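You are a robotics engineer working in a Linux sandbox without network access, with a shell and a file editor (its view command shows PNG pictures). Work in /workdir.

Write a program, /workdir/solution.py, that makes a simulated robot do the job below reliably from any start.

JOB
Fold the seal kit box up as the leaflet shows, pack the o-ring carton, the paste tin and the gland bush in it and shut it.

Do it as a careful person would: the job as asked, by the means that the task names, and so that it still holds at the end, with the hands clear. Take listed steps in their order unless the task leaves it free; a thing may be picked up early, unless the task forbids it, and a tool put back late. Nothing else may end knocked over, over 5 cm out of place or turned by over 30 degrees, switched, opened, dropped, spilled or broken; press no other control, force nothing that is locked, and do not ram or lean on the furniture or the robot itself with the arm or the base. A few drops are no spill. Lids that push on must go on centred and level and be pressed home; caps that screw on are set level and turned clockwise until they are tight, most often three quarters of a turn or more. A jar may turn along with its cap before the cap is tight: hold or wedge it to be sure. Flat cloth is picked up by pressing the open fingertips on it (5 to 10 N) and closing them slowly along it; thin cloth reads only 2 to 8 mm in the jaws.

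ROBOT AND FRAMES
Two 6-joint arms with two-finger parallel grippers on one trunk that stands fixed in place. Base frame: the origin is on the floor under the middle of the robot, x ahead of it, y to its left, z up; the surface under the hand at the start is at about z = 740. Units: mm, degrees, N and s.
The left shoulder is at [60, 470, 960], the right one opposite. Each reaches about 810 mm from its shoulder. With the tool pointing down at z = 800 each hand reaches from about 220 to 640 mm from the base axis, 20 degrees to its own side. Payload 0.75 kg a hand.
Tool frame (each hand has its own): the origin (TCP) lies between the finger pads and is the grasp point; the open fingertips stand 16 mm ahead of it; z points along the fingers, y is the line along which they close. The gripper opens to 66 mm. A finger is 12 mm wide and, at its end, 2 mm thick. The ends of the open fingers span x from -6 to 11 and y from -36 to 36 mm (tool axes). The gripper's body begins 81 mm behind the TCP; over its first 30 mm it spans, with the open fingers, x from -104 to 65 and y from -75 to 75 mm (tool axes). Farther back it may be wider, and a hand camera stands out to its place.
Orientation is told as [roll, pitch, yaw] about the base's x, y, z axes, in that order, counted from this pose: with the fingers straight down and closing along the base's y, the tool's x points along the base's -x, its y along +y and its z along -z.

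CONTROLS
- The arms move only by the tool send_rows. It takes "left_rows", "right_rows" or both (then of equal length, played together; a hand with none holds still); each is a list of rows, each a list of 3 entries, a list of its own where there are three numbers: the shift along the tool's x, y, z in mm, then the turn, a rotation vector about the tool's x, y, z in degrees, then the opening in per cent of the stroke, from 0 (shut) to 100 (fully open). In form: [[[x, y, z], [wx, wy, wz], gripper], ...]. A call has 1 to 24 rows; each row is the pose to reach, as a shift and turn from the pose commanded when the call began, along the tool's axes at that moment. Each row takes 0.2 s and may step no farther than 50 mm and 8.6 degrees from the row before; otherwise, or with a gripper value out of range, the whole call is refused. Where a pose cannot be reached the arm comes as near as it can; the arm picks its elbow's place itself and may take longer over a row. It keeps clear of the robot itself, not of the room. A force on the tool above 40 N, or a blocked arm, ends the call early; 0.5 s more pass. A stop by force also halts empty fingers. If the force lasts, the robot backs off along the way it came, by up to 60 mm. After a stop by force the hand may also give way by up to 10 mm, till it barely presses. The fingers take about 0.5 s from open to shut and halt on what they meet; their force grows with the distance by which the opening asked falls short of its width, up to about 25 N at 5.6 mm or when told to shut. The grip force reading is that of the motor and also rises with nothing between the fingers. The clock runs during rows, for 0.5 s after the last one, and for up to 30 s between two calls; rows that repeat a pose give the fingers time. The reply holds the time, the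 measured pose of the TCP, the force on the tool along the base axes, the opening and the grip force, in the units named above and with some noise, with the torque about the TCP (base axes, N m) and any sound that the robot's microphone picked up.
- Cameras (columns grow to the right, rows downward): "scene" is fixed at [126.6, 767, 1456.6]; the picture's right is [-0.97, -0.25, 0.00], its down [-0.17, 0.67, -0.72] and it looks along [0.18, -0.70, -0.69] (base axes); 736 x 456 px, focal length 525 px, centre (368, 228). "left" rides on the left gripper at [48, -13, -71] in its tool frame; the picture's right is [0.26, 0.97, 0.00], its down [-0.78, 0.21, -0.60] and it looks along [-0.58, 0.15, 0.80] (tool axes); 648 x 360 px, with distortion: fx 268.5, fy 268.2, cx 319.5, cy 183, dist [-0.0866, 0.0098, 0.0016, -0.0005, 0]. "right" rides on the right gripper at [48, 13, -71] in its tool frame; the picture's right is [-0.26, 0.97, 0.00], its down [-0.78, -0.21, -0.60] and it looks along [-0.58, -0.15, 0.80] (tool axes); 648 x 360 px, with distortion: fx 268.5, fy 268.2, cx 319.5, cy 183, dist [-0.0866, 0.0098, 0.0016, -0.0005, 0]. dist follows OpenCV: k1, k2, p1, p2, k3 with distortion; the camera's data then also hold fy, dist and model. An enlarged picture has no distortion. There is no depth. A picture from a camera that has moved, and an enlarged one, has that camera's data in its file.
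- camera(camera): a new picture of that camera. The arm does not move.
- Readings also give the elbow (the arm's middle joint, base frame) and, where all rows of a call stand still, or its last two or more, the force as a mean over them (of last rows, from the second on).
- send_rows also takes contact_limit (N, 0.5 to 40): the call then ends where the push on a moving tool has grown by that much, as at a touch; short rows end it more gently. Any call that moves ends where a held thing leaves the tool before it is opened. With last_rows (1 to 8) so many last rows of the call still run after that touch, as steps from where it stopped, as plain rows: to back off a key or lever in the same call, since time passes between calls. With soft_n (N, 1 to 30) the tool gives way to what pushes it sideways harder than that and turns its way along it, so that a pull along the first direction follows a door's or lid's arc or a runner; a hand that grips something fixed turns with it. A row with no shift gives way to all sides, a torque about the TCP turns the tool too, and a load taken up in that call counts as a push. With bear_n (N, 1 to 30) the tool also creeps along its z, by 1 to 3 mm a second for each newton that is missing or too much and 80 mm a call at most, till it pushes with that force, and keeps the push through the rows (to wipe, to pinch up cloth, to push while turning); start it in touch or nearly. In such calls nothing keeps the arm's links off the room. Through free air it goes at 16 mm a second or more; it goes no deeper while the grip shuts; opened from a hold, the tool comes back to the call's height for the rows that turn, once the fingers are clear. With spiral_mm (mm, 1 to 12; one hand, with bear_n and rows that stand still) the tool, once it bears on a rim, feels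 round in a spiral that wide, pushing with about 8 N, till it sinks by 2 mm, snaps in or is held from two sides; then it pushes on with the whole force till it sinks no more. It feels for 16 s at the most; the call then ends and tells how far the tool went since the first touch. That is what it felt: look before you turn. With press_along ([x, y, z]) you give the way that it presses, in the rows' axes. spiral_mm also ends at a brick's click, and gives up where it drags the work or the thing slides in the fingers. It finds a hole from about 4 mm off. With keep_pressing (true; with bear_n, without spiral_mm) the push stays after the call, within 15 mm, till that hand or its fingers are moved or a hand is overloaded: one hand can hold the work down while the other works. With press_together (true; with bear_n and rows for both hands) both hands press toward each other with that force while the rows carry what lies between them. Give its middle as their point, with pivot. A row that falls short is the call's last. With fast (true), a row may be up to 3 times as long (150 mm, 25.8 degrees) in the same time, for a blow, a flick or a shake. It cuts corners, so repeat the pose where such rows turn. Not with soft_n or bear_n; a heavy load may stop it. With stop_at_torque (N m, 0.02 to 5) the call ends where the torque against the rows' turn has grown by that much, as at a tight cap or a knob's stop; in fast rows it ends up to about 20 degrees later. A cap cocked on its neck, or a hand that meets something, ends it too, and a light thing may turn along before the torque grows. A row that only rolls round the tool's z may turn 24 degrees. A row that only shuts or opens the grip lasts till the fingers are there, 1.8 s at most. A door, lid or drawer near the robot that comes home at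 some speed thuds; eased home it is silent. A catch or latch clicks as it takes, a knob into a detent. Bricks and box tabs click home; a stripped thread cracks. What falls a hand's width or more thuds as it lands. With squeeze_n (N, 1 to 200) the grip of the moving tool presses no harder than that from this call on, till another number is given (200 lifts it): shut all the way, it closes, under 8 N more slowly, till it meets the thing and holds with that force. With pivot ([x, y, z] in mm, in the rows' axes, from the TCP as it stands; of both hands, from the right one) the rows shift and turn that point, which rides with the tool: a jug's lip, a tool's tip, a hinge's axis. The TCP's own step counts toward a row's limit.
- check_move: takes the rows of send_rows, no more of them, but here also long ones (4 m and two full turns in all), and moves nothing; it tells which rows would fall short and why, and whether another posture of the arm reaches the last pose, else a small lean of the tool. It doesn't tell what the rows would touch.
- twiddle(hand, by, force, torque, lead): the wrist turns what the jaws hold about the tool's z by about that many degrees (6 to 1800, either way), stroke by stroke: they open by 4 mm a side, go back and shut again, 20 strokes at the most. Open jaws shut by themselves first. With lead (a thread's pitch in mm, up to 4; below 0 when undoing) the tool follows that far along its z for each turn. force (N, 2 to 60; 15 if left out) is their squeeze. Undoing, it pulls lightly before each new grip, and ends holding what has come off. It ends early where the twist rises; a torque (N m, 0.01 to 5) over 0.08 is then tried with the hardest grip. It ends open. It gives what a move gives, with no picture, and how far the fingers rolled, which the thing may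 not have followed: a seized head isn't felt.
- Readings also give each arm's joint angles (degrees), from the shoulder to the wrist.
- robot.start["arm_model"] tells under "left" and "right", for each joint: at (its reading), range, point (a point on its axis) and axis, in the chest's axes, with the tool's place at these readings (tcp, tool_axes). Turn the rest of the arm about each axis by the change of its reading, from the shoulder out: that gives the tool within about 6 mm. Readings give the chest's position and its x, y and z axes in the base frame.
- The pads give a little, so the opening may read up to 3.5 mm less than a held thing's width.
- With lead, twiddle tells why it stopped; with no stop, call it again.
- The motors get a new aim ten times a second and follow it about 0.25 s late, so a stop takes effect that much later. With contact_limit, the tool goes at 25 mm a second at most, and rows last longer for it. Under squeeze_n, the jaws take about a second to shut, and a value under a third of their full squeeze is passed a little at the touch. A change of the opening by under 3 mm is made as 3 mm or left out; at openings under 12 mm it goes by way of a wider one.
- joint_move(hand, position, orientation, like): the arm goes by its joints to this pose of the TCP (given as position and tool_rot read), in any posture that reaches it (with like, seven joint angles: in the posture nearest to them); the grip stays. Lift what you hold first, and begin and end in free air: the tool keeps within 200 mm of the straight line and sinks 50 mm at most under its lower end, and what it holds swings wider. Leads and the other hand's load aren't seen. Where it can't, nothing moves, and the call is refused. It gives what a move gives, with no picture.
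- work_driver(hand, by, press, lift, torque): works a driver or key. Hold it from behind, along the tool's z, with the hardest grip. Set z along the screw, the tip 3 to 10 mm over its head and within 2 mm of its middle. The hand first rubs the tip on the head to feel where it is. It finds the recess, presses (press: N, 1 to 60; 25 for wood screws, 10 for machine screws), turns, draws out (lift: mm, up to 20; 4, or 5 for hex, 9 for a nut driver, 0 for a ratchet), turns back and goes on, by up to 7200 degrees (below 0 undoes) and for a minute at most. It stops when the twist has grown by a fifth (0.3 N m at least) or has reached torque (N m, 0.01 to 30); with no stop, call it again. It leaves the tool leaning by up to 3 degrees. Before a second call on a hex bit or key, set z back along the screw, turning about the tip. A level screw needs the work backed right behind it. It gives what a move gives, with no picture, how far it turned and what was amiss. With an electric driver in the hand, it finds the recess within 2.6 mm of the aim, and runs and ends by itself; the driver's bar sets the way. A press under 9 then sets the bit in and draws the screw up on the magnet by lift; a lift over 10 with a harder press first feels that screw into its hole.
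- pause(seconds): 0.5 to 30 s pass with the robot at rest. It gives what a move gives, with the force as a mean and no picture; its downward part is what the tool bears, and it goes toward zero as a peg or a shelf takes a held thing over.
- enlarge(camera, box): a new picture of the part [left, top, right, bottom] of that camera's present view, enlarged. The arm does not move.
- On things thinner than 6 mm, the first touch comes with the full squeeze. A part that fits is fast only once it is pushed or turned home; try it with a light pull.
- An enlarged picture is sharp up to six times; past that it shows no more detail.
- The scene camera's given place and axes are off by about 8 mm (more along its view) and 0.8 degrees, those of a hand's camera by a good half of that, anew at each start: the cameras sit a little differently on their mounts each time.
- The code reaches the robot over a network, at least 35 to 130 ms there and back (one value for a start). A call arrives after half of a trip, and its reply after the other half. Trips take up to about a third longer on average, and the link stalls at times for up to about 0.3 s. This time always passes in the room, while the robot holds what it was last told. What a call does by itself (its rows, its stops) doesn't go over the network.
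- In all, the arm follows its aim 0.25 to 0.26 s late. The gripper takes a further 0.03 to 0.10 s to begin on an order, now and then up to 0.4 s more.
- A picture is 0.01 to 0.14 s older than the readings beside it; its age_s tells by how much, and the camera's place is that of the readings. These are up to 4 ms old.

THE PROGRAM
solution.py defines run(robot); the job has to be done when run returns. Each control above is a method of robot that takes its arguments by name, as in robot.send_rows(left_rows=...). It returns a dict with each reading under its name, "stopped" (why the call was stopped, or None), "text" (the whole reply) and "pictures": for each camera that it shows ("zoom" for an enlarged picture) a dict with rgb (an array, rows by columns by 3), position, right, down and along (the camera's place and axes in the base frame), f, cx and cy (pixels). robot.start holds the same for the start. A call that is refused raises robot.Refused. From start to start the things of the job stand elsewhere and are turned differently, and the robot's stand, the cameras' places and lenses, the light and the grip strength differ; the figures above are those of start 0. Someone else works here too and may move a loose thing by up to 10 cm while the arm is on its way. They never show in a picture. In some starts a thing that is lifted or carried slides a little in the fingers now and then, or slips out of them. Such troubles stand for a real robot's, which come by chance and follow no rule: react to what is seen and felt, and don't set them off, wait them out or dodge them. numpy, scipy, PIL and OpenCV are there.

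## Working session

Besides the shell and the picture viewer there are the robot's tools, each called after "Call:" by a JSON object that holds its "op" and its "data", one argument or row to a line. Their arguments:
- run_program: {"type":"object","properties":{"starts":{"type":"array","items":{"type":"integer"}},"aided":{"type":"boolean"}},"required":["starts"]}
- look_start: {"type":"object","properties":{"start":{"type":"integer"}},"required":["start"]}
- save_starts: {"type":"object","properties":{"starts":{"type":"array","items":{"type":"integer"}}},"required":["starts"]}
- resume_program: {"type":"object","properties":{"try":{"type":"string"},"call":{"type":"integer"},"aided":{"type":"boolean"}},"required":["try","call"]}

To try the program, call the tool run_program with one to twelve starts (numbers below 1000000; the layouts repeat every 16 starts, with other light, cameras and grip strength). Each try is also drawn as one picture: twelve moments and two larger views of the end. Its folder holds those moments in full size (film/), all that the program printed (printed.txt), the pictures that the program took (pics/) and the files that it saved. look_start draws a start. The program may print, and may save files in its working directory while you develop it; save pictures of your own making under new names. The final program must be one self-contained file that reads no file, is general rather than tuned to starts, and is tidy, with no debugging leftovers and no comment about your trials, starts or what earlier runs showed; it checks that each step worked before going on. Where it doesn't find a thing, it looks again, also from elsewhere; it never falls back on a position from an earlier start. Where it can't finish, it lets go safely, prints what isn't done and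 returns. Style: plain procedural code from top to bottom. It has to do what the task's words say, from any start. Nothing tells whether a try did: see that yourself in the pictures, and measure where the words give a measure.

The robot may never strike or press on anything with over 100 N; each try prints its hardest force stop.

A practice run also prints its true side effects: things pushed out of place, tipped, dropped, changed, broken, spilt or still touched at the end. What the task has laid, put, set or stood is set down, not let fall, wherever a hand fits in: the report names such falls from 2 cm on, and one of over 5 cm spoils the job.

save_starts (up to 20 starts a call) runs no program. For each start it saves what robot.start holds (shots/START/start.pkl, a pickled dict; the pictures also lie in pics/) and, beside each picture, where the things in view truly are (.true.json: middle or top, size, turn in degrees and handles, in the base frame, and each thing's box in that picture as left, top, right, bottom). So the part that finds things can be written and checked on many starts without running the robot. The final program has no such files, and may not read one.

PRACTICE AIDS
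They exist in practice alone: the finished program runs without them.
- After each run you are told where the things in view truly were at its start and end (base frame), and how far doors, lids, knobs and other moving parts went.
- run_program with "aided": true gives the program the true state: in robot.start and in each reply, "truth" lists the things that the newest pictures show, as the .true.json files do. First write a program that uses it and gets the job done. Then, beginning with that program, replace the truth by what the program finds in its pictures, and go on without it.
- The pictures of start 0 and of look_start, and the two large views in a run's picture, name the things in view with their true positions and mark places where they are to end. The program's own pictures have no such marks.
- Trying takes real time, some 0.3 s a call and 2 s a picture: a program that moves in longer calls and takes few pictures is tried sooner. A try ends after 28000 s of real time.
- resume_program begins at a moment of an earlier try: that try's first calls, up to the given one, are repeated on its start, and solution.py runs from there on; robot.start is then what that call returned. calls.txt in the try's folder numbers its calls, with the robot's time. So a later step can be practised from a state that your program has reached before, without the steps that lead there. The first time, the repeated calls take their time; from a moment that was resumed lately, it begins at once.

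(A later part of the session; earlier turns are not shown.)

Call:
{"op": "run_program", "data": {
  "starts": [5,103],
  "aided": true
}}

```text
start 5: the program ran to its end; ended at 531 s after 210 calls; force stops 0; side effects: none; picture: runs/061_start5/film.png
truly, at the start (base frame, mm): seal kit box middle [399.0, 102.0, 741.0], turned 16.0 degrees; o-ring carton middle [274.0, -108.0, 750.0], turned 17.0 degrees; seal kit box inside top [398.0, 104.0, 743.0], turned 16.0 degrees; paste tin middle [496.0, -179.0, 749.0], turned -55.0 degrees; gland bush middle [637.0, -136.0, 750.0], turned -26.0 degrees; jack ram middle [432.0, -307.0, 820.0], turned -90.0 degrees; wiper ring middle [344.0, -309.0, 769.0], turned -90.0 degrees; oil tank middle [512.0, -317.0, 808.0], turned -90.0 degrees; seal kit box left side middle [291.0, 72.0, 741.0], turned to 0.0 degrees (shut 90.0, open 0.0); seal kit box inner wall middle [443.0, -56.0, 741.0], turned to -0.0 degrees (shut 90.0, open 0.0); seal kit box back wall middle [370.0, 206.0, 741.0], turned to -0.0 degrees (shut 90.0, open 0.0); seal kit box left back ear middle [262.0, 175.0, 741.0], turned to 0.0 degrees (shut 90.0, open 0.0); seal kit box wall top middle [436.0, -29.0, 741.0], turned to -0.0 degrees (shut 90.0, open 0.0); seal kit box left front ear middle [320.0, -31.0, 741.0], turned to -0.0 degrees (shut 90.0, open 0.0); seal kit box front wall middle [428.0, -1.0, 741.0], turned to -0.0 degrees (shut 90.0, open 0.0); jack parts board middle [424.0, -359.0, 755.0], turned -90.0 degrees
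truly, at the end (base frame, mm): seal kit box middle [395.0, 199.0, 742.0], turned 4.0 degrees; o-ring carton middle [328.0, -211.0, 750.0], turned -176.0 degrees; seal kit box inside top [395.0, 201.0, 743.0], turned 4.0 degrees; paste tin middle [496.0, -179.0, 749.0], turned -55.0 degrees; gland bush middle [422.0, -206.0, 750.0], turned -50.0 degrees; jack ram middle [432.0, -307.0, 820.0], turned -90.0 degrees; tank o-ring middle [332.0, -404.0, 769.0], turned -90.0 degrees; wiper ring middle [344.0, -309.0, 769.0], turned -90.0 degrees; seal kit box left back ear middle [294.0, 299.0, 767.0], turned to -12.5 degrees (shut 90.0, open 0.0); top nut middle [424.0, -399.0, 771.0], turned -90.0 degrees; oil tank middle [512.0, -317.0, 808.0], turned -90.0 degrees; ram cylinder middle [516.0, -407.0, 805.0], turned -90.0 degrees; seal kit box lid middle [382.0, 408.0, 741.0], turned to 0.2 degrees (shut 90.0, open 0.0); seal kit box left lid wing middle [280.0, 405.0, 742.0], turned to 0.1 degrees (shut 90.0, open 0.0); jack parts board middle [424.0, -359.0, 755.0], turned -90.0 degrees; seal kit box back wall middle [388.0, 306.0, 742.0], turned to -0.2 degrees (shut 90.0, open 0.0)
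truly, parts that move: seal kit box left side turns from 90 (shut) to 0 (open) degrees: 0 at the start, 0 to 147.6 on the way, 87.4 at the end; seal kit box inner wall turns from 90 (shut) to 0 (open) degrees: -0 at the start, -0 to -0 on the way, -0 at the end; seal kit box back wall turns from 90 (shut) to 0 (open) degrees: -0 at the start, -0.8 to 0.7 on the way, -0.2 at the end; seal kit box left back ear turns from 90 (shut) to 0 (open) degrees: 0 at the start, -26.9 to 0.2 on the way, -12.5 at the end; seal kit box wall top turns from 90 (shut) to 0 (open) degrees: -0 at the start, -0 to -0 on the way, -0 at the end; seal kit box left front ear turns from 90 (shut) to 0 (open) degrees: -0 at the start, -26.6 to 0.6 on the way, -12.3 at the end; seal kit box front wall turns from 90 (shut) to 0 (open) degrees: -0 at the start, -0 to 0.7 on the way, 0.5 at the end; seal kit box right side turns from 90 (shut) to 0 (open) degrees: 0 at the start, 0 to 155.8 on the way, 91.3 at the end
NOT DONE fold_ears there is no place on the bench where the hands can do the next step

start 103: the program ran to its end; ended at 1384 s after 566 calls; force stops 0; side effects: none; picture: runs/061_start103/film.png
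truly, at the start (base frame, mm): seal kit box middle [370.0, 236.0, 741.0], turned -4.0 degrees; o-ring carton middle [361.0, -25.0, 750.0], turned 69.0 degrees; seal kit box inside top [370.0, 238.0, 743.0], turned -4.0 degrees; paste tin middle [570.0, -27.0, 749.0], turned -74.0 degrees; gland bush middle [451.0, -92.0, 750.0], turned -108.0 degrees; seal kit box front wall middle [363.0, 129.0, 741.0], turned to -0.0 degrees (shut 90.0, open 0.0); seal kit box left side middle [258.0, 244.0, 741.0], turned to -0.0 degrees (shut 90.0, open 0.0); seal kit box wall top middle [361.0, 101.0, 741.0], turned to -0.0 degrees (shut 90.0, open 0.0); seal kit box back wall middle [377.0, 343.0, 741.0], turned to -0.0 degrees (shut 90.0, open 0.0); seal kit box right side middle [482.0, 229.0, 741.0], turned to 0.0 degrees (shut 90.0, open 0.0); seal kit box left front ear middle [251.0, 137.0, 741.0], turned to -0.0 degrees (shut 90.0, open 0.0); seal kit box inner wall middle [359.0, 72.0, 741.0], turned to -0.0 degrees (shut 90.0, open 0.0); seal kit box right front ear middle [475.0, 122.0, 741.0], turned to -0.0 degrees (shut 90.0, open 0.0); seal kit box left back ear middle [266.0, 350.0, 741.0], turned to 0.0 degrees (shut 90.0, open 0.0); seal kit box right back ear middle [489.0, 336.0, 741.0], turned to 0.0 degrees (shut 90.0, open 0.0); seal kit box lid middle [384.0, 445.0, 741.0], turned to 0.0 degrees (shut 90.0, open 0.0)
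truly, at the end (base frame, mm): seal kit box middle [393.0, 70.0, 742.0], turned 3.0 degrees; o-ring carton middle [382.0, -103.0, 750.0], turned 93.0 degrees; seal kit box inside top [393.0, 72.0, 743.0], turned 3.0 degrees; paste tin middle [570.0, -27.0, 749.0], turned -74.0 degrees; gland bush middle [451.0, -92.0, 750.0], turned -108.0 degrees; tank o-ring middle [382.0, -304.0, 769.0], turned -90.0 degrees; seal kit box lid flap middle [375.0, 376.0, 742.0], turned to 0.7 degrees (shut 90.0, open 0.0); jack ram middle [482.0, -207.0, 820.0], turned -90.0 degrees; top nut middle [474.0, -299.0, 771.0], turned -90.0 degrees; seal kit box lid middle [381.0, 279.0, 741.0], turned to 0.0 degrees (shut 90.0, open 0.0); seal kit box left lid wing middle [279.0, 276.0, 742.0], turned to 0.2 degrees (shut 90.0, open 0.0); wiper ring middle [394.0, -209.0, 769.0], turned -90.0 degrees; ram cylinder middle [566.0, -307.0, 805.0], turned -90.0 degrees; jack parts board middle [474.0, -259.0, 755.0], turned -90.0 degrees; seal kit box right lid wing middle [482.0, 288.0, 742.0], turned to 0.3 degrees (shut 90.0, open 0.0); jack base middle [489.0, -490.0, 788.0], turned -90.0 degrees
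truly, parts that move: seal kit box front wall turns from 90 (shut) to 0 (open) degrees: -0 at the start, -2.8 to 90.7 on the way, 14.2 at the end; seal kit box left side turns from 90 (shut) to 0 (open) degrees: -0 at the start, -0 to 149.2 on the way, 88.1 at the end; seal kit box wall top turns from 90 (shut) to 0 (open) degrees: -0 at the start, -5 to 96.4 on the way, 49 at the end; seal kit box back wall turns from 90 (shut) to 0 (open) degrees: -0 at the start, -1.2 to 0.6 on the way, -0.1 at the end; seal kit box right side turns from 90 (shut) to 0 (open) degrees: 0 at the start, 0 to 149.6 on the way, 87.5 at the end; seal kit box left front ear turns from 90 (shut) to 0 (open) degrees: -0 at the start, -30.9 to 148.5 on the way, 88.6 at the end; seal kit box inner wall turns from 90 (shut) to 0 (open) degrees: -0 at the start, -0 to 108.7 on the way, 58.1 at the end; seal kit box right front ear turns from 90 (shut) to 0 (open) degrees: -0 at the start, -32.5 to 147.8 on the way, 88.3 at the end
NOT DONE fold_back the back wall's crease does not set
```

```bash
cd /workdir; grep -v -E "^pressed|^errors|^  0|^ *-?[0-9]" runs/061_start5/notes.txt | cut -c1-250
```

```text
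MARK find_blank call 43 t None
things [609.1 227.8] -5.04 0.64225733 [ 500.  -320.4] 0.60091245 [(array([ 267., -110.]), 17, np.float32(0.77)), (array([ 488. , -183.8]), 0, np.float32(0.77)), (array([ 629.4, -141.8]), 0, np.float32(0.53))]
MARK find_things call 55 t None
far left (1, 0) stroke: width 38.6 False  box [400.0, 103.0, 741.0] 16.0 t0
far left (1, 0) stroke: width 37.2 False far=5.2 box [402.0, 103.0, 741.0] 17.0 t0
fits far 2 [(191, 0.87)]
look 1 far call 70 t None clear 0.87 box [394.7 101.7 740. ] 16.0 tilt -0.0 near=3 far=6 || OFF 0.2 0.4 0.3 near:3/0
far left (1, 0) stroke: width 47.7 True far=51.2 box [402.0, 104.0, 741.0] 17.0 t0
fits far 2 [(190, 0.86)]
look 2 far call 79 t None clear 0.86 box [394.7 101.8 740. ] 16.3 tilt -0.0 near=5 far=22 nearF=-2 front=2 || OFF 0.5 0.1 0.2 near:5/0
far pinch: width 2.0 depth 14 far=79.8 box [403.0, 102.0, 741.0] 17.0 t0
fits far 2 [(226, 0.82)]
look 3 far call 110 t None clear 0.82 box [392.6  98.8 740. ] 16.4 tilt -0.0 near=3 far=92 nearF=-2 farF=-31 farB=-31 front=4 back=2 || OFF 0.3 -0.6 0.2 
MARK far call 110 t None
drag to [395. 200.] 3 by far left
far pinch: width 1.8 depth 14 front=0.7 farB=-30.8 farF=-30.5 far=92.2 box [399.0, 101.0, 741.0] 17.0 t0
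fits far 2 [(234, 0.81)]
look 4 far call 120 t None clear 0.81 box [392.  195.1 740. ] 3.5 tilt -0.0 near=2 far=91 farF=-31 farB=-30 front=2 back=2 || OFF 0.1 -0.6 0.2 
near left (1, 0) stroke: width 47.7 True near=48.4 farB=-30.8 far=91.4 box [394.0, 196.0, 741.0] 3.0 t0
fits near 2 [(233, 0.81)]
look 5 near call 130 t None clear 0.81 box [389.8 193.7 740. ] 3.2 tilt -0.0 near=20 far=91 farF=-31 farB=-30 front=2 back=2 || OFF 0.2 -0.5 0.2 
near pinch: width 2.0 depth 13 near=77.9 farB=-30.7 far=91.3 box [396.0, 195.0, 743.0] 4.0 t1
fits near 2 [(268, 0.8)]
look 6 near call 159 t None clear 0.80 box [389.1 196.6 740. ] 3.1 tilt -0.0 near=87 far=91 nearF=-12 farF=-31 nearB=-14 farB=-30 front=3 back=2 || OFF 0.5 -0.7 0.3 
MARK near call 159 t None
MARK fold_sides call 159 t None
item o-ring carton 0 [ 266. -110.] 0.74514705
aside o-ring carton [ 320. -210.]
over o-ring carton [-1.5 -0.6] 0.75
grasp o-ring carton 48.9
carried 48.9 True
fits floor 2 [(269, 0.81)]
look 7 floor call 180 t None clear 0.81 box [389.1 196.7 740. ] 3.1 tilt -0.0 near=87 far=91 nearF=-12 farF=-31 nearB=-14 farB=-30 front=3 back=2 || OFF 0.4 -0.7 0.2 
item gland bush 0 [ 627.7 -142.1] 0.6047346
aside gland bush [ 410. -210.]
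over gland bush [-2.4 -0.6] 0.6423265
grasp gland bush 41.6
carried 41.6 True
fits floor 2 [(268, 0.81)]
look 8 floor call 199 t None clear 0.81 box [388.8 196.6 740. ] 3.1 tilt -0.0 near=87 far=91 nearF=-11 farF=-31 nearB=-14 farB=-30 front=3 back=2 || OFF 0.2 -0.8 0.2 
TROUBLE there is no place on the bench where the hands can do the next step
fits floor 2 [(271, 0.81)]
look 9 floor call 204 t None clear 0.81 box [389.  196.8 740. ] 3.1 tilt -0.0 near=86 far=91 nearF=-12 farF=-31 nearB=-14 farB=-30 front=3 || OFF 0.4 -0.6 0.2 
TROUBLE there is no place on the bench where the hands can do the next step
fits floor 2 [(269, 0.81)]
look 10 floor call 209 t None clear 0.81 box [389.1 196.7 740. ] 3.1 tilt -0.0 near=87 far=91 nearF=-11 farF=-31 nearB=-14 farB=-30 front=3 || OFF 0.4 -0.7 0.2 
TROUBLE there is no place on the bench where the hands can do the next step
END there is no place on the bench where the hands can do the next step
MARK end call 210 t 530.6
```

```bash
cd /workdir; grep -v -E "^pressed|^errors|^  0|^ *-?[0-9]" runs/061_start103/notes.txt | sed -E 's/ (nearB|farB)=[-0-9.]+//g' | cut -c1-230
```

```text
MARK find_blank call 44 t None
things [631.  319.6] 1.04 0.6443479 [ 554. -221.] 0.5255126 [(array([357. , -27.4]), 68, np.float32(0.73)), (array([565. , -31.2]), 0, np.float32(0.59)), (array([446.6, -96. ]), 0, np.float32(0.47))]
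MARK find_things call 55 t None
far left (1, 0) stroke: width 37.8 False  box [368.0, 237.0, 741.0] -3.0 t0
far left (1, 0) stroke: width 38.5 False  box [367.0, 237.0, 741.0] -3.0 t0
fits far 2 [(186, 0.85)]
look 1 far call 70 t None clear 0.85 box [364.2 236.7 740. ] -3.2 tilt -0.0 near=2 || OFF -0.2 -0.2 -0.3 
far left (1, 0) stroke: width 37.4 False far=0.9 box [365.0, 237.0, 741.0] -2.0 t0
far left (1, 0) stroke: width 37.4 False far=3.7 box [364.0, 238.0, 741.0] -2.0 t0
fits far 2 [(188, 0.85)]
look 2 far call 85 t None clear 0.85 box [362. 238. 740.] -2.4 tilt -0.0 near=4 far=3 || OFF -0.2 0.6 -0.5 near:4/0
far left (1, 0) stroke: width 47.6 True far=50.3 box [362.0, 238.0, 742.0] -1.0 t0
fits far 2 [(188, 0.85)]
look 3 far call 95 t None clear 0.85 box [361.  238.7 740. ] -1.5 tilt -0.0 near=4 far=20 || OFF 0.2 0.7 -0.2 near:4/0
far pinch: width 1.8 depth 13 far=79.1 box [360.0, 238.0, 742.0] -1.0 t0
fits far 2 [(235, 0.8)]
look 4 far call 125 t None clear 0.80 box [357.2 239.8 740. ] -1.3 tilt -0.0 near=3 far=87 farF=-16 front=3 back=2 || OFF -0.1 -0.2 -0.3 near:3/0
MARK far call 125 t None
drag to [395. 220.] -3 by far left
far pinch: width 1.8 depth 14 front=0.8 farF=-15.3 far=87.2 box [358.0, 240.0, 741.0] -1.0 t0
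fits far 2 [(234, 0.8)]
look 5 far call 136 t None clear 0.80 box [394.3 221.  740. ] -2.9 tilt -0.0 near=2 far=85 farF=-16 front=3 back=2 || OFF -0.3 -0.4 -0.3 
near left (1, 0) stroke: width 47.9 True nearF=1.2 near=47.5 far=86.5 box [393.0, 222.0, 741.0] -3.0 t0
fits near 2 [(236, 0.79)]
look 6 near call 145 t None clear 0.79 box [393.6 220.5 740. ] -2.8 tilt -0.0 near=19 far=85 nearF=2 farF=-16 front=3 back=3 || OFF 0.4 -0.4 -0.1 
near pinch: width 1.8 depth 12 nearF=1.0 near=78.9 far=86.5 box [395.0, 220.0, 742.0] -2.0 t1
fits near 2 [(277, 0.8)]
look 7 near call 175 t None clear 0.80 box [393.4 221.2 740. ] -2.4 tilt -0.0 near=88 far=85 nearF=-13 farF=-16 front=2 back=2 || OFF 0.4 -0.9 -0.1 
MARK near call 175 t None
MARK fold_sides call 175 t None
drag to [370. 230.] 5 by far left
far pinch: width 1.8 depth 14 nearF=-14.3 near=88.1 farF=-15.2 far=85.7 box [394.0, 222.0, 741.0] -2.0 t0
fits far 2 [(271, 0.8)]
look 8 far call 185 t None clear 0.80 box [369.8 229.1 740. ] 5.2 tilt -0.0 near=88 far=84 nearF=-14 farF=-16 front=2 back=2 || OFF 0.4 -0.5 -0.2 
far back ear left pinched 1.8 nearF=-14.3 near=88.0 farF=-15.2 far=84.9 box [371.0, 230.0, 742.0] 5.0 t0
held 1.8 nearF=-14.3 near=88.0 farF=-15.2 far=84.1 box [370.0, 229.0, 742.0] 5.0 t0
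fits far back ear 2 [(276, 0.79)]
look 9 far back ear call 205 t None clear 0.79 box [369.8 229.2 740. ] 5.3 tilt -0.0 near=88 far=83 nearF=-14 farF=-16 front=2 back=2 || OFF 0.4 -0.4 -0.1 
near back ear left pinched 1.8 nearF=-14.3 near=86.5 farF=-15.2 box [371.0, 230.0, 742.0] 6.0 t0
held 1.8 nearF=-14.3 near=87.5 farF=-15.1 far=83.9 box [371.0, 230.0, 741.0] 6.0 t0
fits near back ear 2 [(292, 0.77)]
look 10 near back ear call 223 t None clear 0.77 box [370.  229.5 740. ] 5.5 tilt -0.0 near=87 far=83 nearF=-14 farF=-16 front=2 back=2 || OFF 0.4 -1.0 -0.0 
far front ear left pinched 1.8 nearF=-14.3 near=87.4 farF=-15.9 far=83.4 box [371.0, 231.0, 742.0] 6.0 t0
held 1.8 front=-0.7 nearF=-14.2 near=87.4 farF=147.8 far=82.4 box [371.0, 231.0, 742.0] 6.0 t0
fits far front ear 2 [(284, 0.76)]
look 11 far front ear call 242 t None clear 0.76 box [370.  229.4 740. ] 5.4 tilt -0.0 near=87 far=82 nearF=-14 farF=89 front=2 back=2 || OFF 0.3 -1.1 -0.2 
near front ear left pinched 1.8 nearF=-13.3 near=87.1 farF=88.4 far=82.8 box [371.0, 231.0, 742.0] 6.0 t0
held 1.8 front=-0.9 inner=0.6 nearF=148.5 near=86.8 farF=88.4 far=82.8 box [371.0, 231.0, 742.0] 6.0 t0
fits near front ear 2 [(289, 0.75)]
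look 12 near front ear call 260 t None clear 0.75 box [369.6 229.6 740. ] 5.4 tilt -0.0 near=87 far=82 nearF=88 farF=89 front=2 back=2 || OFF 0.0 -1.0 -0.2 
MARK fold_ears call 260 t None
inner left (-1, 0) stroke: width 45.8 True inner=38.9 nearF=88.6 near=87.3 farF=88.5 far=82.8 top=8.5 box [371.0, 230.0, 742.0] 5.0 t0
fits inner 2 [(279, 0.76)]
look 13 inner call 271 t None clear 0.76 box [369.6 231.7 740. ] 4.5 tilt -0.0 near=87 far=82 nearF=87 farF=88 front=2 inner=9 back=2 || OFF -0.3 0.4 -0.2 inner:9/14
inner left (-1, 0) stroke: width 41.3 False inner=55.8 nearF=88.5 near=87.3 farF=88.5 far=82.9 top=7.3 box [371.0, 233.0, 742.0] 4.0 t0
inner left (-1, 0) stroke: width 36.0 False inner=15.3 nearF=88.3 near=87.3 farF=117.2 far=92.0 box [355.0, 220.0, 741.0] -6.0 t0
fits inner 2 [(122, 0.58)]
fits inner 3 [(161, 0.55), (418, 0.76)]
look 14 inner call 298 t None clear 0.76 box [354.5 223.5 740. ] -5.3 tilt -0.0 near=87 far=88 nearF=88 farF=88 inner=20 back=2 || OFF -0.0 -1.1 -0.2 inner:20/15
MARK started call 298 t None
raised front=88.2 inner=35.2 nearF=89.4 near=87.3 farF=89.5 far=88.6 top=6.9 box [355.0, 225.0, 741.0] -5.0 t0
fits front 2 [(310, 0.74), (310, 0.74)]
look 15 front call 314 t None clear 0.74 box [354.1 224.8 740. ] -5.3 tilt -0.0 near=87 far=88 nearF=89 farF=89 front=50 top=2 inner=22 back=2 || OFF 0.5 -0.4 -0.4 
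MARK raised call 314 t None
drag to [330. 140.] 14 by far left
far pinch: width 1.8 depth 14 front=50.4 inner=22.5 nearF=88.7 near=87.3 farF=88.4 far=88.1 top=1.4 box [354.0, 226.0, 741.0] -5.0 t0
fits far 2 [(291, 0.73)]
look 16 far call 324 t None clear 0.73 box [328.1 141.6 740. ] 13.9 tilt -0.0 near=88 far=86 nearF=89 farF=89 front=52 top=2 inner=21 back=3 || OFF -0.3 0.2 -0.3 
#330 over r at [  6.3 -80.4  71.4] err [ 1.9 -2.9 -1.8] F [-6.1 -9.7  2.9] w 33.6 | front=90.5 inner=26.6 nearF=90.1 near=87.3 farF=90.1 far=87.1 top=4.7 box [330.0, 142.0, 741.0] 14.0 t0
#331 f6 r at [  6.3 -76.6  69. ] err [ 1.9 -2.3 -3.2] F [ -4.4 -10.8   5.6] w 33.6 | front=90.5 inner=37.3 nearF=90.1 near=87.3 farF=90.1 far=87.1 top=10.4 box [330.0, 142.0, 741.0] 14.0 t0
#332 f9 r at [  6.4 -73.7  66.6] err [ 2.1 -3.8 -3.1] F [ -4.1 -11.7   7.9] w 33.6 | front=90.7 inner=45.7 nearF=92.7 near=87.2 farF=92.7 far=87.0 top=16.9 box [330.0, 142.0, 741.0] 14.0 t0
#333 f11 r at [  6.5 -70.4  62.1] err [ 2.1 -4.  -4. ] F [-3.4 -9.8 10. ] w 33.9 | front=90.7 inner=46.2 nearF=93.6 near=87.1 farF=93.5 far=87.0 top=36.7 box [330.0, 142.0, 741.0] 14.0 t0
#334 f12 r at [  6.4 -68.8  55.9] err [ 2.  -4.9 -6.1] F [-1.2 -5.1  9.5] w 34.3 | front=90.6 inner=44.7 nearF=93.6 near=87.1 farF=93.5 far=86.9 top=62.2 box [330.0, 142.0, 741.0] 14.0 t0
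#335 f13 r at [ -0.4 -63.5  44.4] err [ -4.7  -1.1 -12.9] F [-2.4 -2.5  6. ] w 34.6 | front=87.8 inner=45.6 nearF=90.0 near=88.5 farF=90.0 far=88.5 top=84.7 box [330.0, 142.0, 741.0] 14.0 t0
#336 down r at [  0.2 -73.3  31.8] err [-4.2 -2.7 -4.1] F [ -8.3 -11.2   7.8] w 25.5 | front=89.3 inner=49.5 nearF=91.1 near=89.5 farF=91.1 far=89.5 top=92.2 box [330.0, 142.0, 741.0] 14.0 t0
#337 down r at [  1.8 -71.3  27.9] err [-2.5 -3.2 -2. ] F [ -9.9 -14.1   7.3] w 26.9 | front=90.5 inner=48.1 nearF=90.0 near=89.9 farF=90.0 far=89.9 top=95.9 box [330.0, 142.0, 741.0] 14.0 t0
stopped: stopped in row 3 (right hand): the held thing left the tool; the commanded pose is now the measured one
#339 down r at [  5.2 -72.5  24.6] err [ 0.8 -4.4  1.5] F [ -9.9 -13.8   6.6] w 24.5 | front=88.6 inner=56.0 nearF=89.5 near=90.0 farF=89.6 far=90.0 top=96.4 box [331.0, 142.0, 741.0] 14.0 t0
stopped: stopped in row 3 (right hand): the held thing left the tool; the commanded pose is now the measured one
#341 down r at [  8.1 -73.4  20.6] err [ 3.7 -4.4  4.5] F [-3.2 -5.   7.7] w 21.0 | front=89.9 inner=68.8 nearF=89.6 near=89.8 farF=89.6 far=89.8 top=91.4 box [331.0, 143.0, 741.0] 14.0 t0
#342 up3 r at [  8.1 -73.4  20.6] err [ 3.7 -4.4  1.5] F [-1.8 -5.5 -2.9] w 20.3 | front=90.5 inner=73.5 nearF=90.0 near=89.7 farF=90.0 far=89.8 top=87.6 box [331.0, 143.0, 741.0] 15.0 t0
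#343 up7 r at [  8.3 -76.2  21.6] err [ 3.9 -7.2 -1.5] F [ 5.1  4.1 -4.1] w 13.6 | front=90.5 inner=100.0 nearF=90.0 near=89.0 farF=90.0 far=88.9 top=71.2 box [331.0, 143.0, 741.0] 15.0 t0
#344 up11 r at [  8.6 -78.7  21.7] err [ 4.2 -9.7 -5.4] F [ 8.6  7.1 -7.4] w 8.4 | front=90.4 inner=108.7 nearF=89.9 near=88.4 farF=89.9 far=88.4 top=71.5 box [331.0, 143.0, 741.0] 15.0 t0
#345 seat2 r at [  8.7 -78.6  21.6] err [ 4.4 -9.6 -1.1] F [-11.5 -16.5   8.8] w 8.4 | front=90.4 inner=108.7 nearF=89.9 near=88.4 farF=89.9 far=88.4 top=71.5 box [331.0, 143.0, 741.0] 15.0 t0
#346 seat8 r at [  8.9 -78.7  21.5] err [ 4.6 -9.7  2.1] F [-1.5 -2.1 19.1] w 8.4 | front=90.4 inner=108.7 nearF=89.9 near=88.4 farF=89.9 far=88.4 top=71.5 box [331.0, 144.0, 741.0] 15.0 t0
#347 seat14 r at [  9.  -78.5  21.4] err [ 4.7 -9.5  5.3] F [-3.9 -5.6 28.7] w 8.4 | front=90.5 inner=108.2 nearF=90.0 near=88.4 farF=90.0 far=88.4 top=72.0 box [331.0, 144.0, 741.0] 15.0 t0
#348 free r at [-13.2 -69.7  64.4] err [ -3.1  -0.7 -10. ] F [ 4.5  6.8 -3. ] w 26.2 | front=89.8 inner=108.4 nearF=89.6 near=88.5 farF=89.6 far=88.5 top=69.6 box [331.0, 144.0, 741.0] 15.0 t0
fits inner 2 [(257, 0.72), (221, 0.72), (234, 0.66)]
look 17 inner call 357 t None clear 0.72 box [328.4 143.2 740. ] 14.4 tilt -0.0 near=90 far=90 nearF=90 farF=90 front=90 top=90 inner=90 back=2 || OFF -1.3 0.2 -0.1 top:90/70 inner:90/108
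MARK rolled call 357 t None
#361 ridge0 l at [  0.4 -76.5  58.3] err [0.4 0.5 1. ] F [ 0.5 -1.7  2.4] w 0.0 | front=89.8 inner=108.1 nearF=89.6 near=88.5 farF=89.6 far=88.5 top=69.8 box [331.0, 144.0, 742.0] 15.0 t0
#362 ridge5 l at [  0.5 -76.1  56.3] err [ 0.5  0.9 -1. ] F [-1.2  1.5  8.1] w 0.0 | front=89.8 inner=107.8 nearF=89.6 near=88.5 farF=89.6 far=88.5 top=70.0 box [331.0, 144.0, 741.0] 15.0 t0
#363 ridge10 l at [  0.5 -76.2  56.3] err [ 0.5  0.8 -1. ] F [-2.2  3.8 13.1] w 0.0 | front=89.8 inner=107.6 nearF=89.6 near=88.5 farF=89.6 far=88.5 top=70.2 box [331.0, 144.0, 741.0] 15.0 t0
#364 ridge15 l at [  0.6 -76.2  56.2] err [ 0.6  0.8 -1.1] F [-1.4  2.2 18.8] w 0.0 | front=89.7 inner=107.4 nearF=89.6 near=88.5 farF=89.6 far=88.5 top=70.3 box [331.0, 144.0, 741.0] 15.0 t0
#365 ridge20 l at [  0.6 -76.1  56.2] err [ 0.6  0.9 -1.1] F [-0.4 -0.4 22.9] w 0.0 | front=89.7 inner=107.3 nearF=89.6 near=88.5 farF=89.6 far=88.5 top=70.4 box [331.0, 144.0, 741.0] 15.0 t0
#366 ridge24 l at [  0.7 -76.2  56.2] err [ 0.7  0.8 -1.1] F [ 0.8 -5.1 29. ] w 0.0 | front=89.7 inner=107.1 nearF=89.6 near=88.5 farF=89.6 far=88.5 top=70.5 box [331.0, 144.0, 742.0] 15.0 t0
#367 ridge28 l at [  0.8 -76.1  56.2] err [ 0.8  0.9 -1.1] F [-0.5  1.  29.9] w 0.0 | front=89.7 inner=107.0 nearF=89.6 near=88.5 farF=89.6 far=88.5 top=70.6 box [331.0, 144.0, 742.0] 15.0 t0
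#368 held l at [  0.8 -76.1  56.2] err [ 0.8  0.9 -1.1] F [-0.1  0.  31.5] w 0.0 | front=89.6 inner=106.0 nearF=89.6 near=88.5 farF=89.6 far=88.4 top=70.9 box [331.0, 144.0, 742.0] 15.0 t0
fits inner 2 [(251, 0.71), (213, 0.66), (238, 0.67)]
look 18 inner call 373 t None clear 0.71 box [328.5 142.3 740. ] 14.6 tilt -0.0 near=90 far=90 nearF=90 farF=90 front=90 top=90 inner=90 back=2 || OFF -1.4 -0.8 0.1 top:90/70 inner:90/107
MARK rolled call 373 t None
#380 ridge0 r at [-46.6 -74.   61.1] err [1.4 3.  3.8] F [-4.9 -7.2  0.7] w 0.0 | front=89.6 inner=106.6 nearF=89.6 near=88.5 farF=89.6 far=88.4 top=70.2 box [331.0, 144.0, 742.0] 15.0 t0
#381 ridge5 r at [-47.  -74.9  57.2] err [ 1.   2.1 -0.1] F [-6.7 -8.2  5.2] w 0.0 | front=89.6 inner=106.5 nearF=89.6 near=88.4 farF=89.6 far=88.4 top=70.3 box [331.0, 144.0, 742.0] 15.0 t0
#382 ridge10 r at [-46.9 -74.9  57.2] err [ 1.1  2.1 -0.1] F [-0.5  0.4 10.8] w 0.0 | front=89.6 inner=106.3 nearF=89.6 near=88.4 farF=89.6 far=88.4 top=70.4 box [331.0, 144.0, 742.0] 15.0 t0
#383 ridge15 r at [-46.9 -74.9  57.1] err [ 1.1  2.1 -0.2] F [-3.4 -4.1 15.7] w 0.0 | front=89.6 inner=106.0 nearF=89.6 near=88.4 farF=89.6 far=88.4 top=70.6 box [331.0, 144.0, 742.0] 15.0 t0
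#384 ridge20 r at [-46.8 -74.9  57.1] err [ 1.2  2.1 -0.2] F [ 0.8  0.6 21.5] w 0.0 | front=89.6 inner=105.7 nearF=89.6 near=88.4 farF=89.6 far=88.4 top=70.7 box [331.0, 144.0, 742.0] 15.0 t0
#385 ridge24 r at [-46.8 -75.   57. ] err [ 1.2  2.  -0.3] F [ 6.   8.7 26.5] w 0.0 | front=89.6 inner=105.5 nearF=89.6 near=88.4 farF=89.6 far=88.4 top=70.9 box [331.0, 144.0, 742.0] 15.0 t0
#386 ridge28 r at [-46.9 -75.7  57.2] err [ 1.1  1.3 -0.1] F [ 1.4  2.4 27.4] w 0.0 | back=-0.8 front=89.5 inner=105.4 nearF=89.6 near=88.4 farF=89.6 far=88.4 top=71.0 box [331.0, 144.0, 742.0] 15.0 t0
#387 held r at [-47.  -75.7  57.1] err [ 1.   1.3 -0.2] F [-0.6  1.2 29. ] w 0.0 | front=89.5 inner=104.5 nearF=89.6 near=88.4 farF=89.6 far=88.4 top=71.0 box [331.0, 143.0, 742.0] 15.0 t0
fits inner 2 [(249, 0.71), (208, 0.66), (234, 0.66)]
look 19 inner call 393 t None clear 0.71 box [328.4 141.6 740. ] 14.7 tilt -0.0 near=90 far=90 nearF=90 farF=90 front=90 top=90 inner=90 back=2 || OFF -1.1 -0.8 -0.1 top:90/70 inner:90/105
MARK rolled call 393 t None
#397 ridge0 l at [ 48.4 -76.1  57.9] err [0.4 0.9 0.6] F [ 0.8 -1.1  3.2] w 0.0 | front=89.5 inner=105.2 nearF=89.6 near=88.4 farF=89.6 far=88.4 top=70.2 box [331.0, 143.0, 742.0] 15.0 t0
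#398 ridge5 l at [ 48.3 -75.5  56.3] err [ 0.3  1.5 -1. ] F [-1.2  4.   8.1] w 0.0 | front=89.5 inner=105.2 nearF=89.6 near=88.4 farF=89.6 far=88.4 top=70.2 box [331.0, 143.0, 741.0] 15.0 t0
#399 ridge10 l at [ 48.3 -75.6  56.2] err [ 0.3  1.4 -1.1] F [-0.1 -0.2 12.4] w 0.0 | front=89.5 inner=104.8 nearF=89.6 near=88.4 farF=89.6 far=88.4 top=70.5 box [331.0, 143.0, 742.0] 15.0 t0
#400 ridge15 l at [ 48.4 -75.5  56.1] err [ 0.4  1.5 -1.2] F [-1.4  4.8 18.5] w 0.0 | front=89.5 inner=104.4 nearF=89.6 near=88.4 farF=89.6 far=88.4 top=70.7 box [331.0, 143.0, 741.0] 15.0 t0
#401 ridge20 l at [ 48.5 -75.5  56.1] err [ 0.5  1.5 -1.2] F [-0.4  2.3 21.5] w 0.0 | front=89.5 inner=104.0 nearF=89.6 near=88.4 farF=89.6 far=88.4 top=70.9 box [331.0, 143.0, 741.0] 15.0 t0
#402 ridge24 l at [ 48.5 -75.5  56. ] err [ 0.5  1.5 -1.3] F [ 2.3 -4.6 27.2] w 0.0 | front=89.4 inner=103.6 nearF=89.6 near=88.4 farF=89.6 far=88.4 top=71.3 box [331.0, 143.0, 741.0] 15.0 t0
#403 ridge28 l at [ 48.5 -75.7  56. ] err [ 0.5  1.3 -1.3] F [ 3.2 -5.1 32.4] w 0.0 | front=89.4 inner=103.0 nearF=89.6 near=88.4 farF=89.6 far=88.4 top=71.6 box [331.0, 143.0, 742.0] 15.0 t0
#404 held l at [ 48.5 -75.5  55.8] err [ 0.5  1.5 -1.5] F [ 1.6 -1.1 29.3] w 0.0 | front=89.1 inner=97.2 nearF=89.5 near=88.4 farF=89.5 far=88.4 top=74.4 box [331.0, 143.0, 741.0] 15.0 t0
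fits inner 2 [(237, 0.7), (199, 0.68), (216, 0.65)]
look 20 inner call 409 t None clear 0.70 box [327.9 142.5 740. ] 14.6 tilt -0.0 near=90 far=90 nearF=90 farF=90 front=90 top=90 inner=90 back=2 || OFF -1.4 -0.0 -0.1 top:90/74 inner:90/98
MARK fold_front call 409 t None
drag to [390. 110.] -3 by far left
far pinch: width 1.8 depth 14 front=52.2 inner=62.8 nearF=88.1 near=88.5 farF=88.4 far=89.4 top=52.8 box [329.0, 143.0, 741.0] 15.0 t0
fits far 2 [(217, 0.67)]
look 21 far call 420 t None clear 0.67 box [390.3 118.3 740. ] -3.3 tilt -0.0 near=90 far=90 nearF=90 farF=90 front=90 top=90 inner=90 farW=3 || OFF -1.0 7.0 -0.6 nearB:98/88 farB:96/88 front:90/52 top:90/53 inner:90/63
rock: width 1.8 inner=60.5 nearF=85.0 near=88.6 farF=85.3 far=88.5 top=29.6 box [400.0, 173.0, 742.0] -4.0 t0
rocked 1.8 inner=60.5 nearF=85.0 near=88.6 farF=85.3 far=88.5 top=29.6 box [400.0, 173.0, 742.0] -4.0 t0
fits back 2 [(112, 0.56), (165, 0.61)]
look 22 back call 429 t None clear 0.61 box [395.1 119.  740. ] -2.9 tilt -0.0 near=90 far=90 nearF=90 farF=90 front=90 top=90 inner=90 back=2 lid=74 flap=21 nearW=92 farW=5 || OFF 0.1 -49.7 1.1 nearF:90/85 farF:90/85 nearB:3/87 f
rock: width 1.8 front=10.3 inner=43.5 nearF=85.0 near=88.6 farF=85.2 far=88.5 top=36.1 box [397.0, 178.0, 742.0] -3.0 t0
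rocked 1.8 front=10.3 inner=43.5 nearF=85.0 near=88.6 farF=85.2 far=88.5 top=36.1 box [397.0, 178.0, 742.0] -3.0 t0
fits back 2 [(162, 0.6), (177, 0.6)]
look 23 back call 438 t None clear 0.60 box [393.5 124.1 740. ] -1.9 tilt -0.0 near=90 far=90 nearF=90 farF=90 front=90 top=90 inner=90 back=6 lid=75 flap=27 nearW=91 farW=4 || OFF 0.6 -52.2 1.1 nearF:90/85 farF:90/85 nearB:2/87 f
rock: width 1.8 front=11.6 inner=42.4 nearF=84.9 near=88.5 farF=85.2 far=88.4 top=36.1 box [395.0, 185.0, 742.0] -2.0 t0
rocked 1.8 front=11.6 inner=42.4 nearF=84.9 near=88.5 farF=85.2 far=88.4 top=36.1 box [395.0, 185.0, 742.0] -2.0 t0
fits back 2 [(145, 0.56), (163, 0.58)]
look 24 back call 447 t None clear 0.58 box [391.8 131.2 740. ] -0.8 tilt -0.0 near=90 far=90 nearF=90 farF=90 front=90 top=90 inner=90 back=5 lid=77 flap=31 nearW=90 farW=4 || OFF 0.1 -52.1 0.8 nearF:90/85 farF:90/85 nearB:2/87 f
rock: width 1.8 front=11.6 inner=42.0 nearF=84.9 near=88.5 farF=85.1 far=88.4 top=36.3 box [392.0, 191.0, 742.0] -1.0 t0
rocked 1.8 front=11.6 inner=42.0 nearF=84.9 near=88.5 farF=85.1 far=88.4 top=36.3 box [392.0, 191.0, 742.0] -1.0 t0
fits back 2 [(107, 0.53), (171, 0.59)]
look 25 back call 457 t None clear 0.59 box [389.8 136.9 740. ] -0.6 tilt -0.0 near=90 far=89 nearF=90 farF=90 front=90 top=90 inner=90 back=4 lid=78 flap=32 nearW=90 farW=5 || OFF -0.5 -53.4 0.0 nearF:90/85 farF:90/85 nearB:0/87 
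TROUBLE the back wall's crease does not set
fits floor 2 [(139, 0.56)]
look 26 floor call 462 t None clear 0.56 box [389.3 138.  740. ] -0.2 tilt -0.0 near=89 far=89 nearF=90 farF=90 front=90 top=90 inner=90 lid=33 flap=32 nearW=90 farW=99 || OFF -0.9 -52.3 0.4 nearF:90/85 farF:90/85 nearB:1/87 farB:
drag to [390. 110.] -3 by far left
far pinch: width 1.8 depth 14 front=15.3 inner=49.3 nearF=84.9 near=88.5 farF=85.1 far=88.9 top=42.8 box [392.0, 191.0, 742.0] -1.0 t0
fits far 2 [(146, 0.58)]
look 27 far call 473 t None clear 0.58 box [389.5 108.2 740. ] -2.2 tilt -0.0 near=89 far=89 nearF=90 farF=90 front=90 top=90 inner=90 lid=23 flap=32 nearW=90 farW=88 || OFF -0.3 -54.2 0.9 nearF:90/85 farF:90/85 nearB:1/87 farB:-4
rock: width 1.8 front=12.7 inner=41.5 nearF=84.8 near=88.4 farF=85.0 far=88.6 top=35.6 box [392.0, 167.0, 742.0] -2.0 t0
rocked 1.8 front=12.7 inner=41.5 nearF=84.8 near=88.4 farF=85.0 far=88.6 top=35.6 box [392.0, 167.0, 742.0] -2.0 t0
fits back 2 [(76, 0.54), (110, 0.59)]
look 28 back call 483 t None clear 0.59 box [387.6 110.  740. ] -1.1 tilt -0.0 near=89 far=89 nearF=90 farF=90 front=90 top=90 inner=90 back=80 lid=97 flap=32 nearW=77 farW=88 || OFF -0.7 -57.0 1.0 nearF:90/85 farF:90/85 nearB:1/8
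rock: width 0.0 front=2.9 inner=88.4 nearF=85.4 near=88.4 farF=85.4 far=88.5 top=71.8 box [395.0, 125.0, 742.0] -1.0 t0
rocked 0.0 front=2.9 inner=88.4 nearF=85.4 near=88.4 farF=85.4 far=88.5 top=71.8 box [395.0, 125.0, 742.0] -1.0 t0
fits back 2 [(-65, 0.32), (199, 0.69)]
look 29 back call 492 t None clear 0.69 box [391.2 112.9 740. ] -0.6 tilt -0.0 near=89 far=89 nearF=90 farF=90 front=90 top=90 inner=90 back=84 lid=94 flap=32 nearW=78 farW=88 || OFF -1.4 2.3 -0.0 nearB:1/87 farB:81/87 inner:90/63
rock: width 0.0 back=-0.8 front=2.8 inner=83.2 nearF=88.4 near=88.1 farF=88.0 far=88.1 top=70.5 box [390.0, 125.0, 742.0] 0.0 t1
rocked 0.0 back=-0.8 front=2.8 inner=83.2 nearF=88.4 near=88.1 farF=88.0 far=88.1 top=70.5 box [390.0, 125.0, 742.0] 0.0 t1
fits back 2 [(146, 0.57), (203, 0.68)]
look 30 back call 503 t None clear 0.68 box [388.8 114.2 740. ] 0.2 tilt -0.0 near=89 far=89 nearF=90 farF=90 front=90 top=90 inner=90 back=86 lid=92 flap=33 nearW=76 farW=88 || OFF -1.0 4.8 0.1 nearB:-0/87 farB:83/87 inner:90/63 
rock: width 0.0 front=9.4 inner=85.7 nearF=88.7 near=88.1 farF=88.4 far=88.1 top=72.8 box [391.0, 122.0, 742.0] -1.0 t0
rocked 0.0 front=9.4 inner=85.7 nearF=88.7 near=88.1 farF=88.4 far=88.1 top=72.8 box [391.0, 122.0, 742.0] -1.0 t0
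fits back 2 [(6, 0.43), (197, 0.69)]
look 31 back call 513 t None clear 0.69 box [387.9 113.  740. ] -0.5 tilt -0.0 near=89 far=89 nearF=90 farF=90 front=90 top=90 inner=90 back=87 lid=91 flap=34 nearW=77 farW=88 || OFF -1.0 5.6 0.0 nearB:2/87 inner:90/63 back:87/-0 
TROUBLE the back wall's crease does not set
fits floor 2 [(217, 0.64)]
look 32 floor call 518 t None clear 0.64 box [387.1 113.5 740. ] -0.8 tilt -0.0 near=89 far=89 nearF=90 farF=90 front=90 top=90 inner=90 back=89 lid=89 flap=34 nearW=77 farW=88 || OFF -1.3 -3.4 0.0 front:90/19 top:90/55 inner:90/6
drag to [390.  70.] 3 by near left
near pinch: width 1.8 depth 14 front=19.2 inner=62.6 nearF=88.7 near=88.6 farF=88.3 far=87.8 top=54.6 box [389.0, 117.0, 741.0] -1.0 t0
fits near 2 [(226, 0.66)]
look 33 near call 529 t None clear 0.66 box [389.1  72.4 740. ] 3.3 tilt -0.0 near=89 far=89 nearF=90 farF=90 front=90 top=90 inner=90 back=90 lid=88 flap=33 nearW=77 farW=88 || OFF -1.7 -2.8 -0.1 front:90/20 top:90/54 inner:90/63
rock: width 0.0 front=13.2 inner=89.1 nearF=90.9 near=88.7 farF=90.9 far=87.8 top=76.3 box [392.0, 82.0, 742.0] 4.0 t0
rocked 0.0 front=13.2 inner=89.1 nearF=90.9 near=88.7 farF=90.9 far=87.8 top=76.3 box [392.0, 82.0, 742.0] 4.0 t0
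fits back 2 [(217, 0.75), (210, 0.7)]
look 34 back call 538 t None clear 0.75 box [390.5  73.7 740. ] 3.3 tilt -0.0 near=89 far=89 nearF=90 farF=90 front=90 top=90 inner=90 back=2 nearW=-5 || OFF -1.3 8.8 -0.5 nearB:83/87 inner:90/63 nearW:-5/0
rock: width 0.0 front=16.4 inner=79.5 nearF=88.7 near=88.1 farF=88.6 far=87.5 top=67.3 box [393.0, 74.0, 742.0] 3.0 t0
rocked 0.0 front=16.4 inner=79.5 nearF=88.7 near=88.1 farF=88.6 far=87.5 top=67.3 box [393.0, 74.0, 742.0] 3.0 t0
fits back 2 [(186, 0.64), (237, 0.76)]
look 35 back call 547 t None clear 0.76 box [390.6  70.8 740. ] 3.2 tilt -0.0 near=89 far=89 nearF=90 farF=90 front=90 top=90 inner=90 back=2 nearW=-4 || OFF -0.7 -0.9 0.0 nearW:-4/0
rock: width 0.0 front=14.2 inner=59.6 nearF=88.6 near=88.1 farF=88.3 far=87.5 top=51.0 box [393.0, 72.0, 742.0] 3.0 t0
rocked 0.0 front=14.2 inner=59.6 nearF=88.6 near=88.1 farF=88.3 far=87.5 top=51.0 box [393.0, 72.0, 742.0] 3.0 t0
fits back 2 [(232, 0.74), (237, 0.75)]
look 36 back call 556 t None clear 0.75 box [390.6  69.7 740. ] 3.2 tilt -0.0 near=89 far=89 nearF=90 farF=90 front=90 top=90 inner=90 back=2 nearW=-4 || OFF -0.8 -0.6 0.0 nearW:-4/0
rock: width 0.0 front=14.2 inner=58.6 nearF=88.6 near=88.1 farF=88.3 far=87.5 top=49.5 box [393.0, 71.0, 742.0] 3.0 t0
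rocked 0.0 front=14.2 inner=58.6 nearF=88.6 near=88.1 farF=88.3 far=87.5 top=49.5 box [393.0, 71.0, 742.0] 3.0 t0
fits back 2 [(166, 0.65), (239, 0.76)]
look 37 back call 565 t None clear 0.76 box [390.6  68.8 740. ] 3.2 tilt -0.0 near=89 far=89 nearF=90 farF=90 front=90 top=90 inner=90 back=2 nearW=-4 || OFF -0.7 -0.7 0.0 nearW:-4/0
TROUBLE the back wall's crease does not set
END the back wall's crease does not set
MARK end call 566 t 1383.7
```

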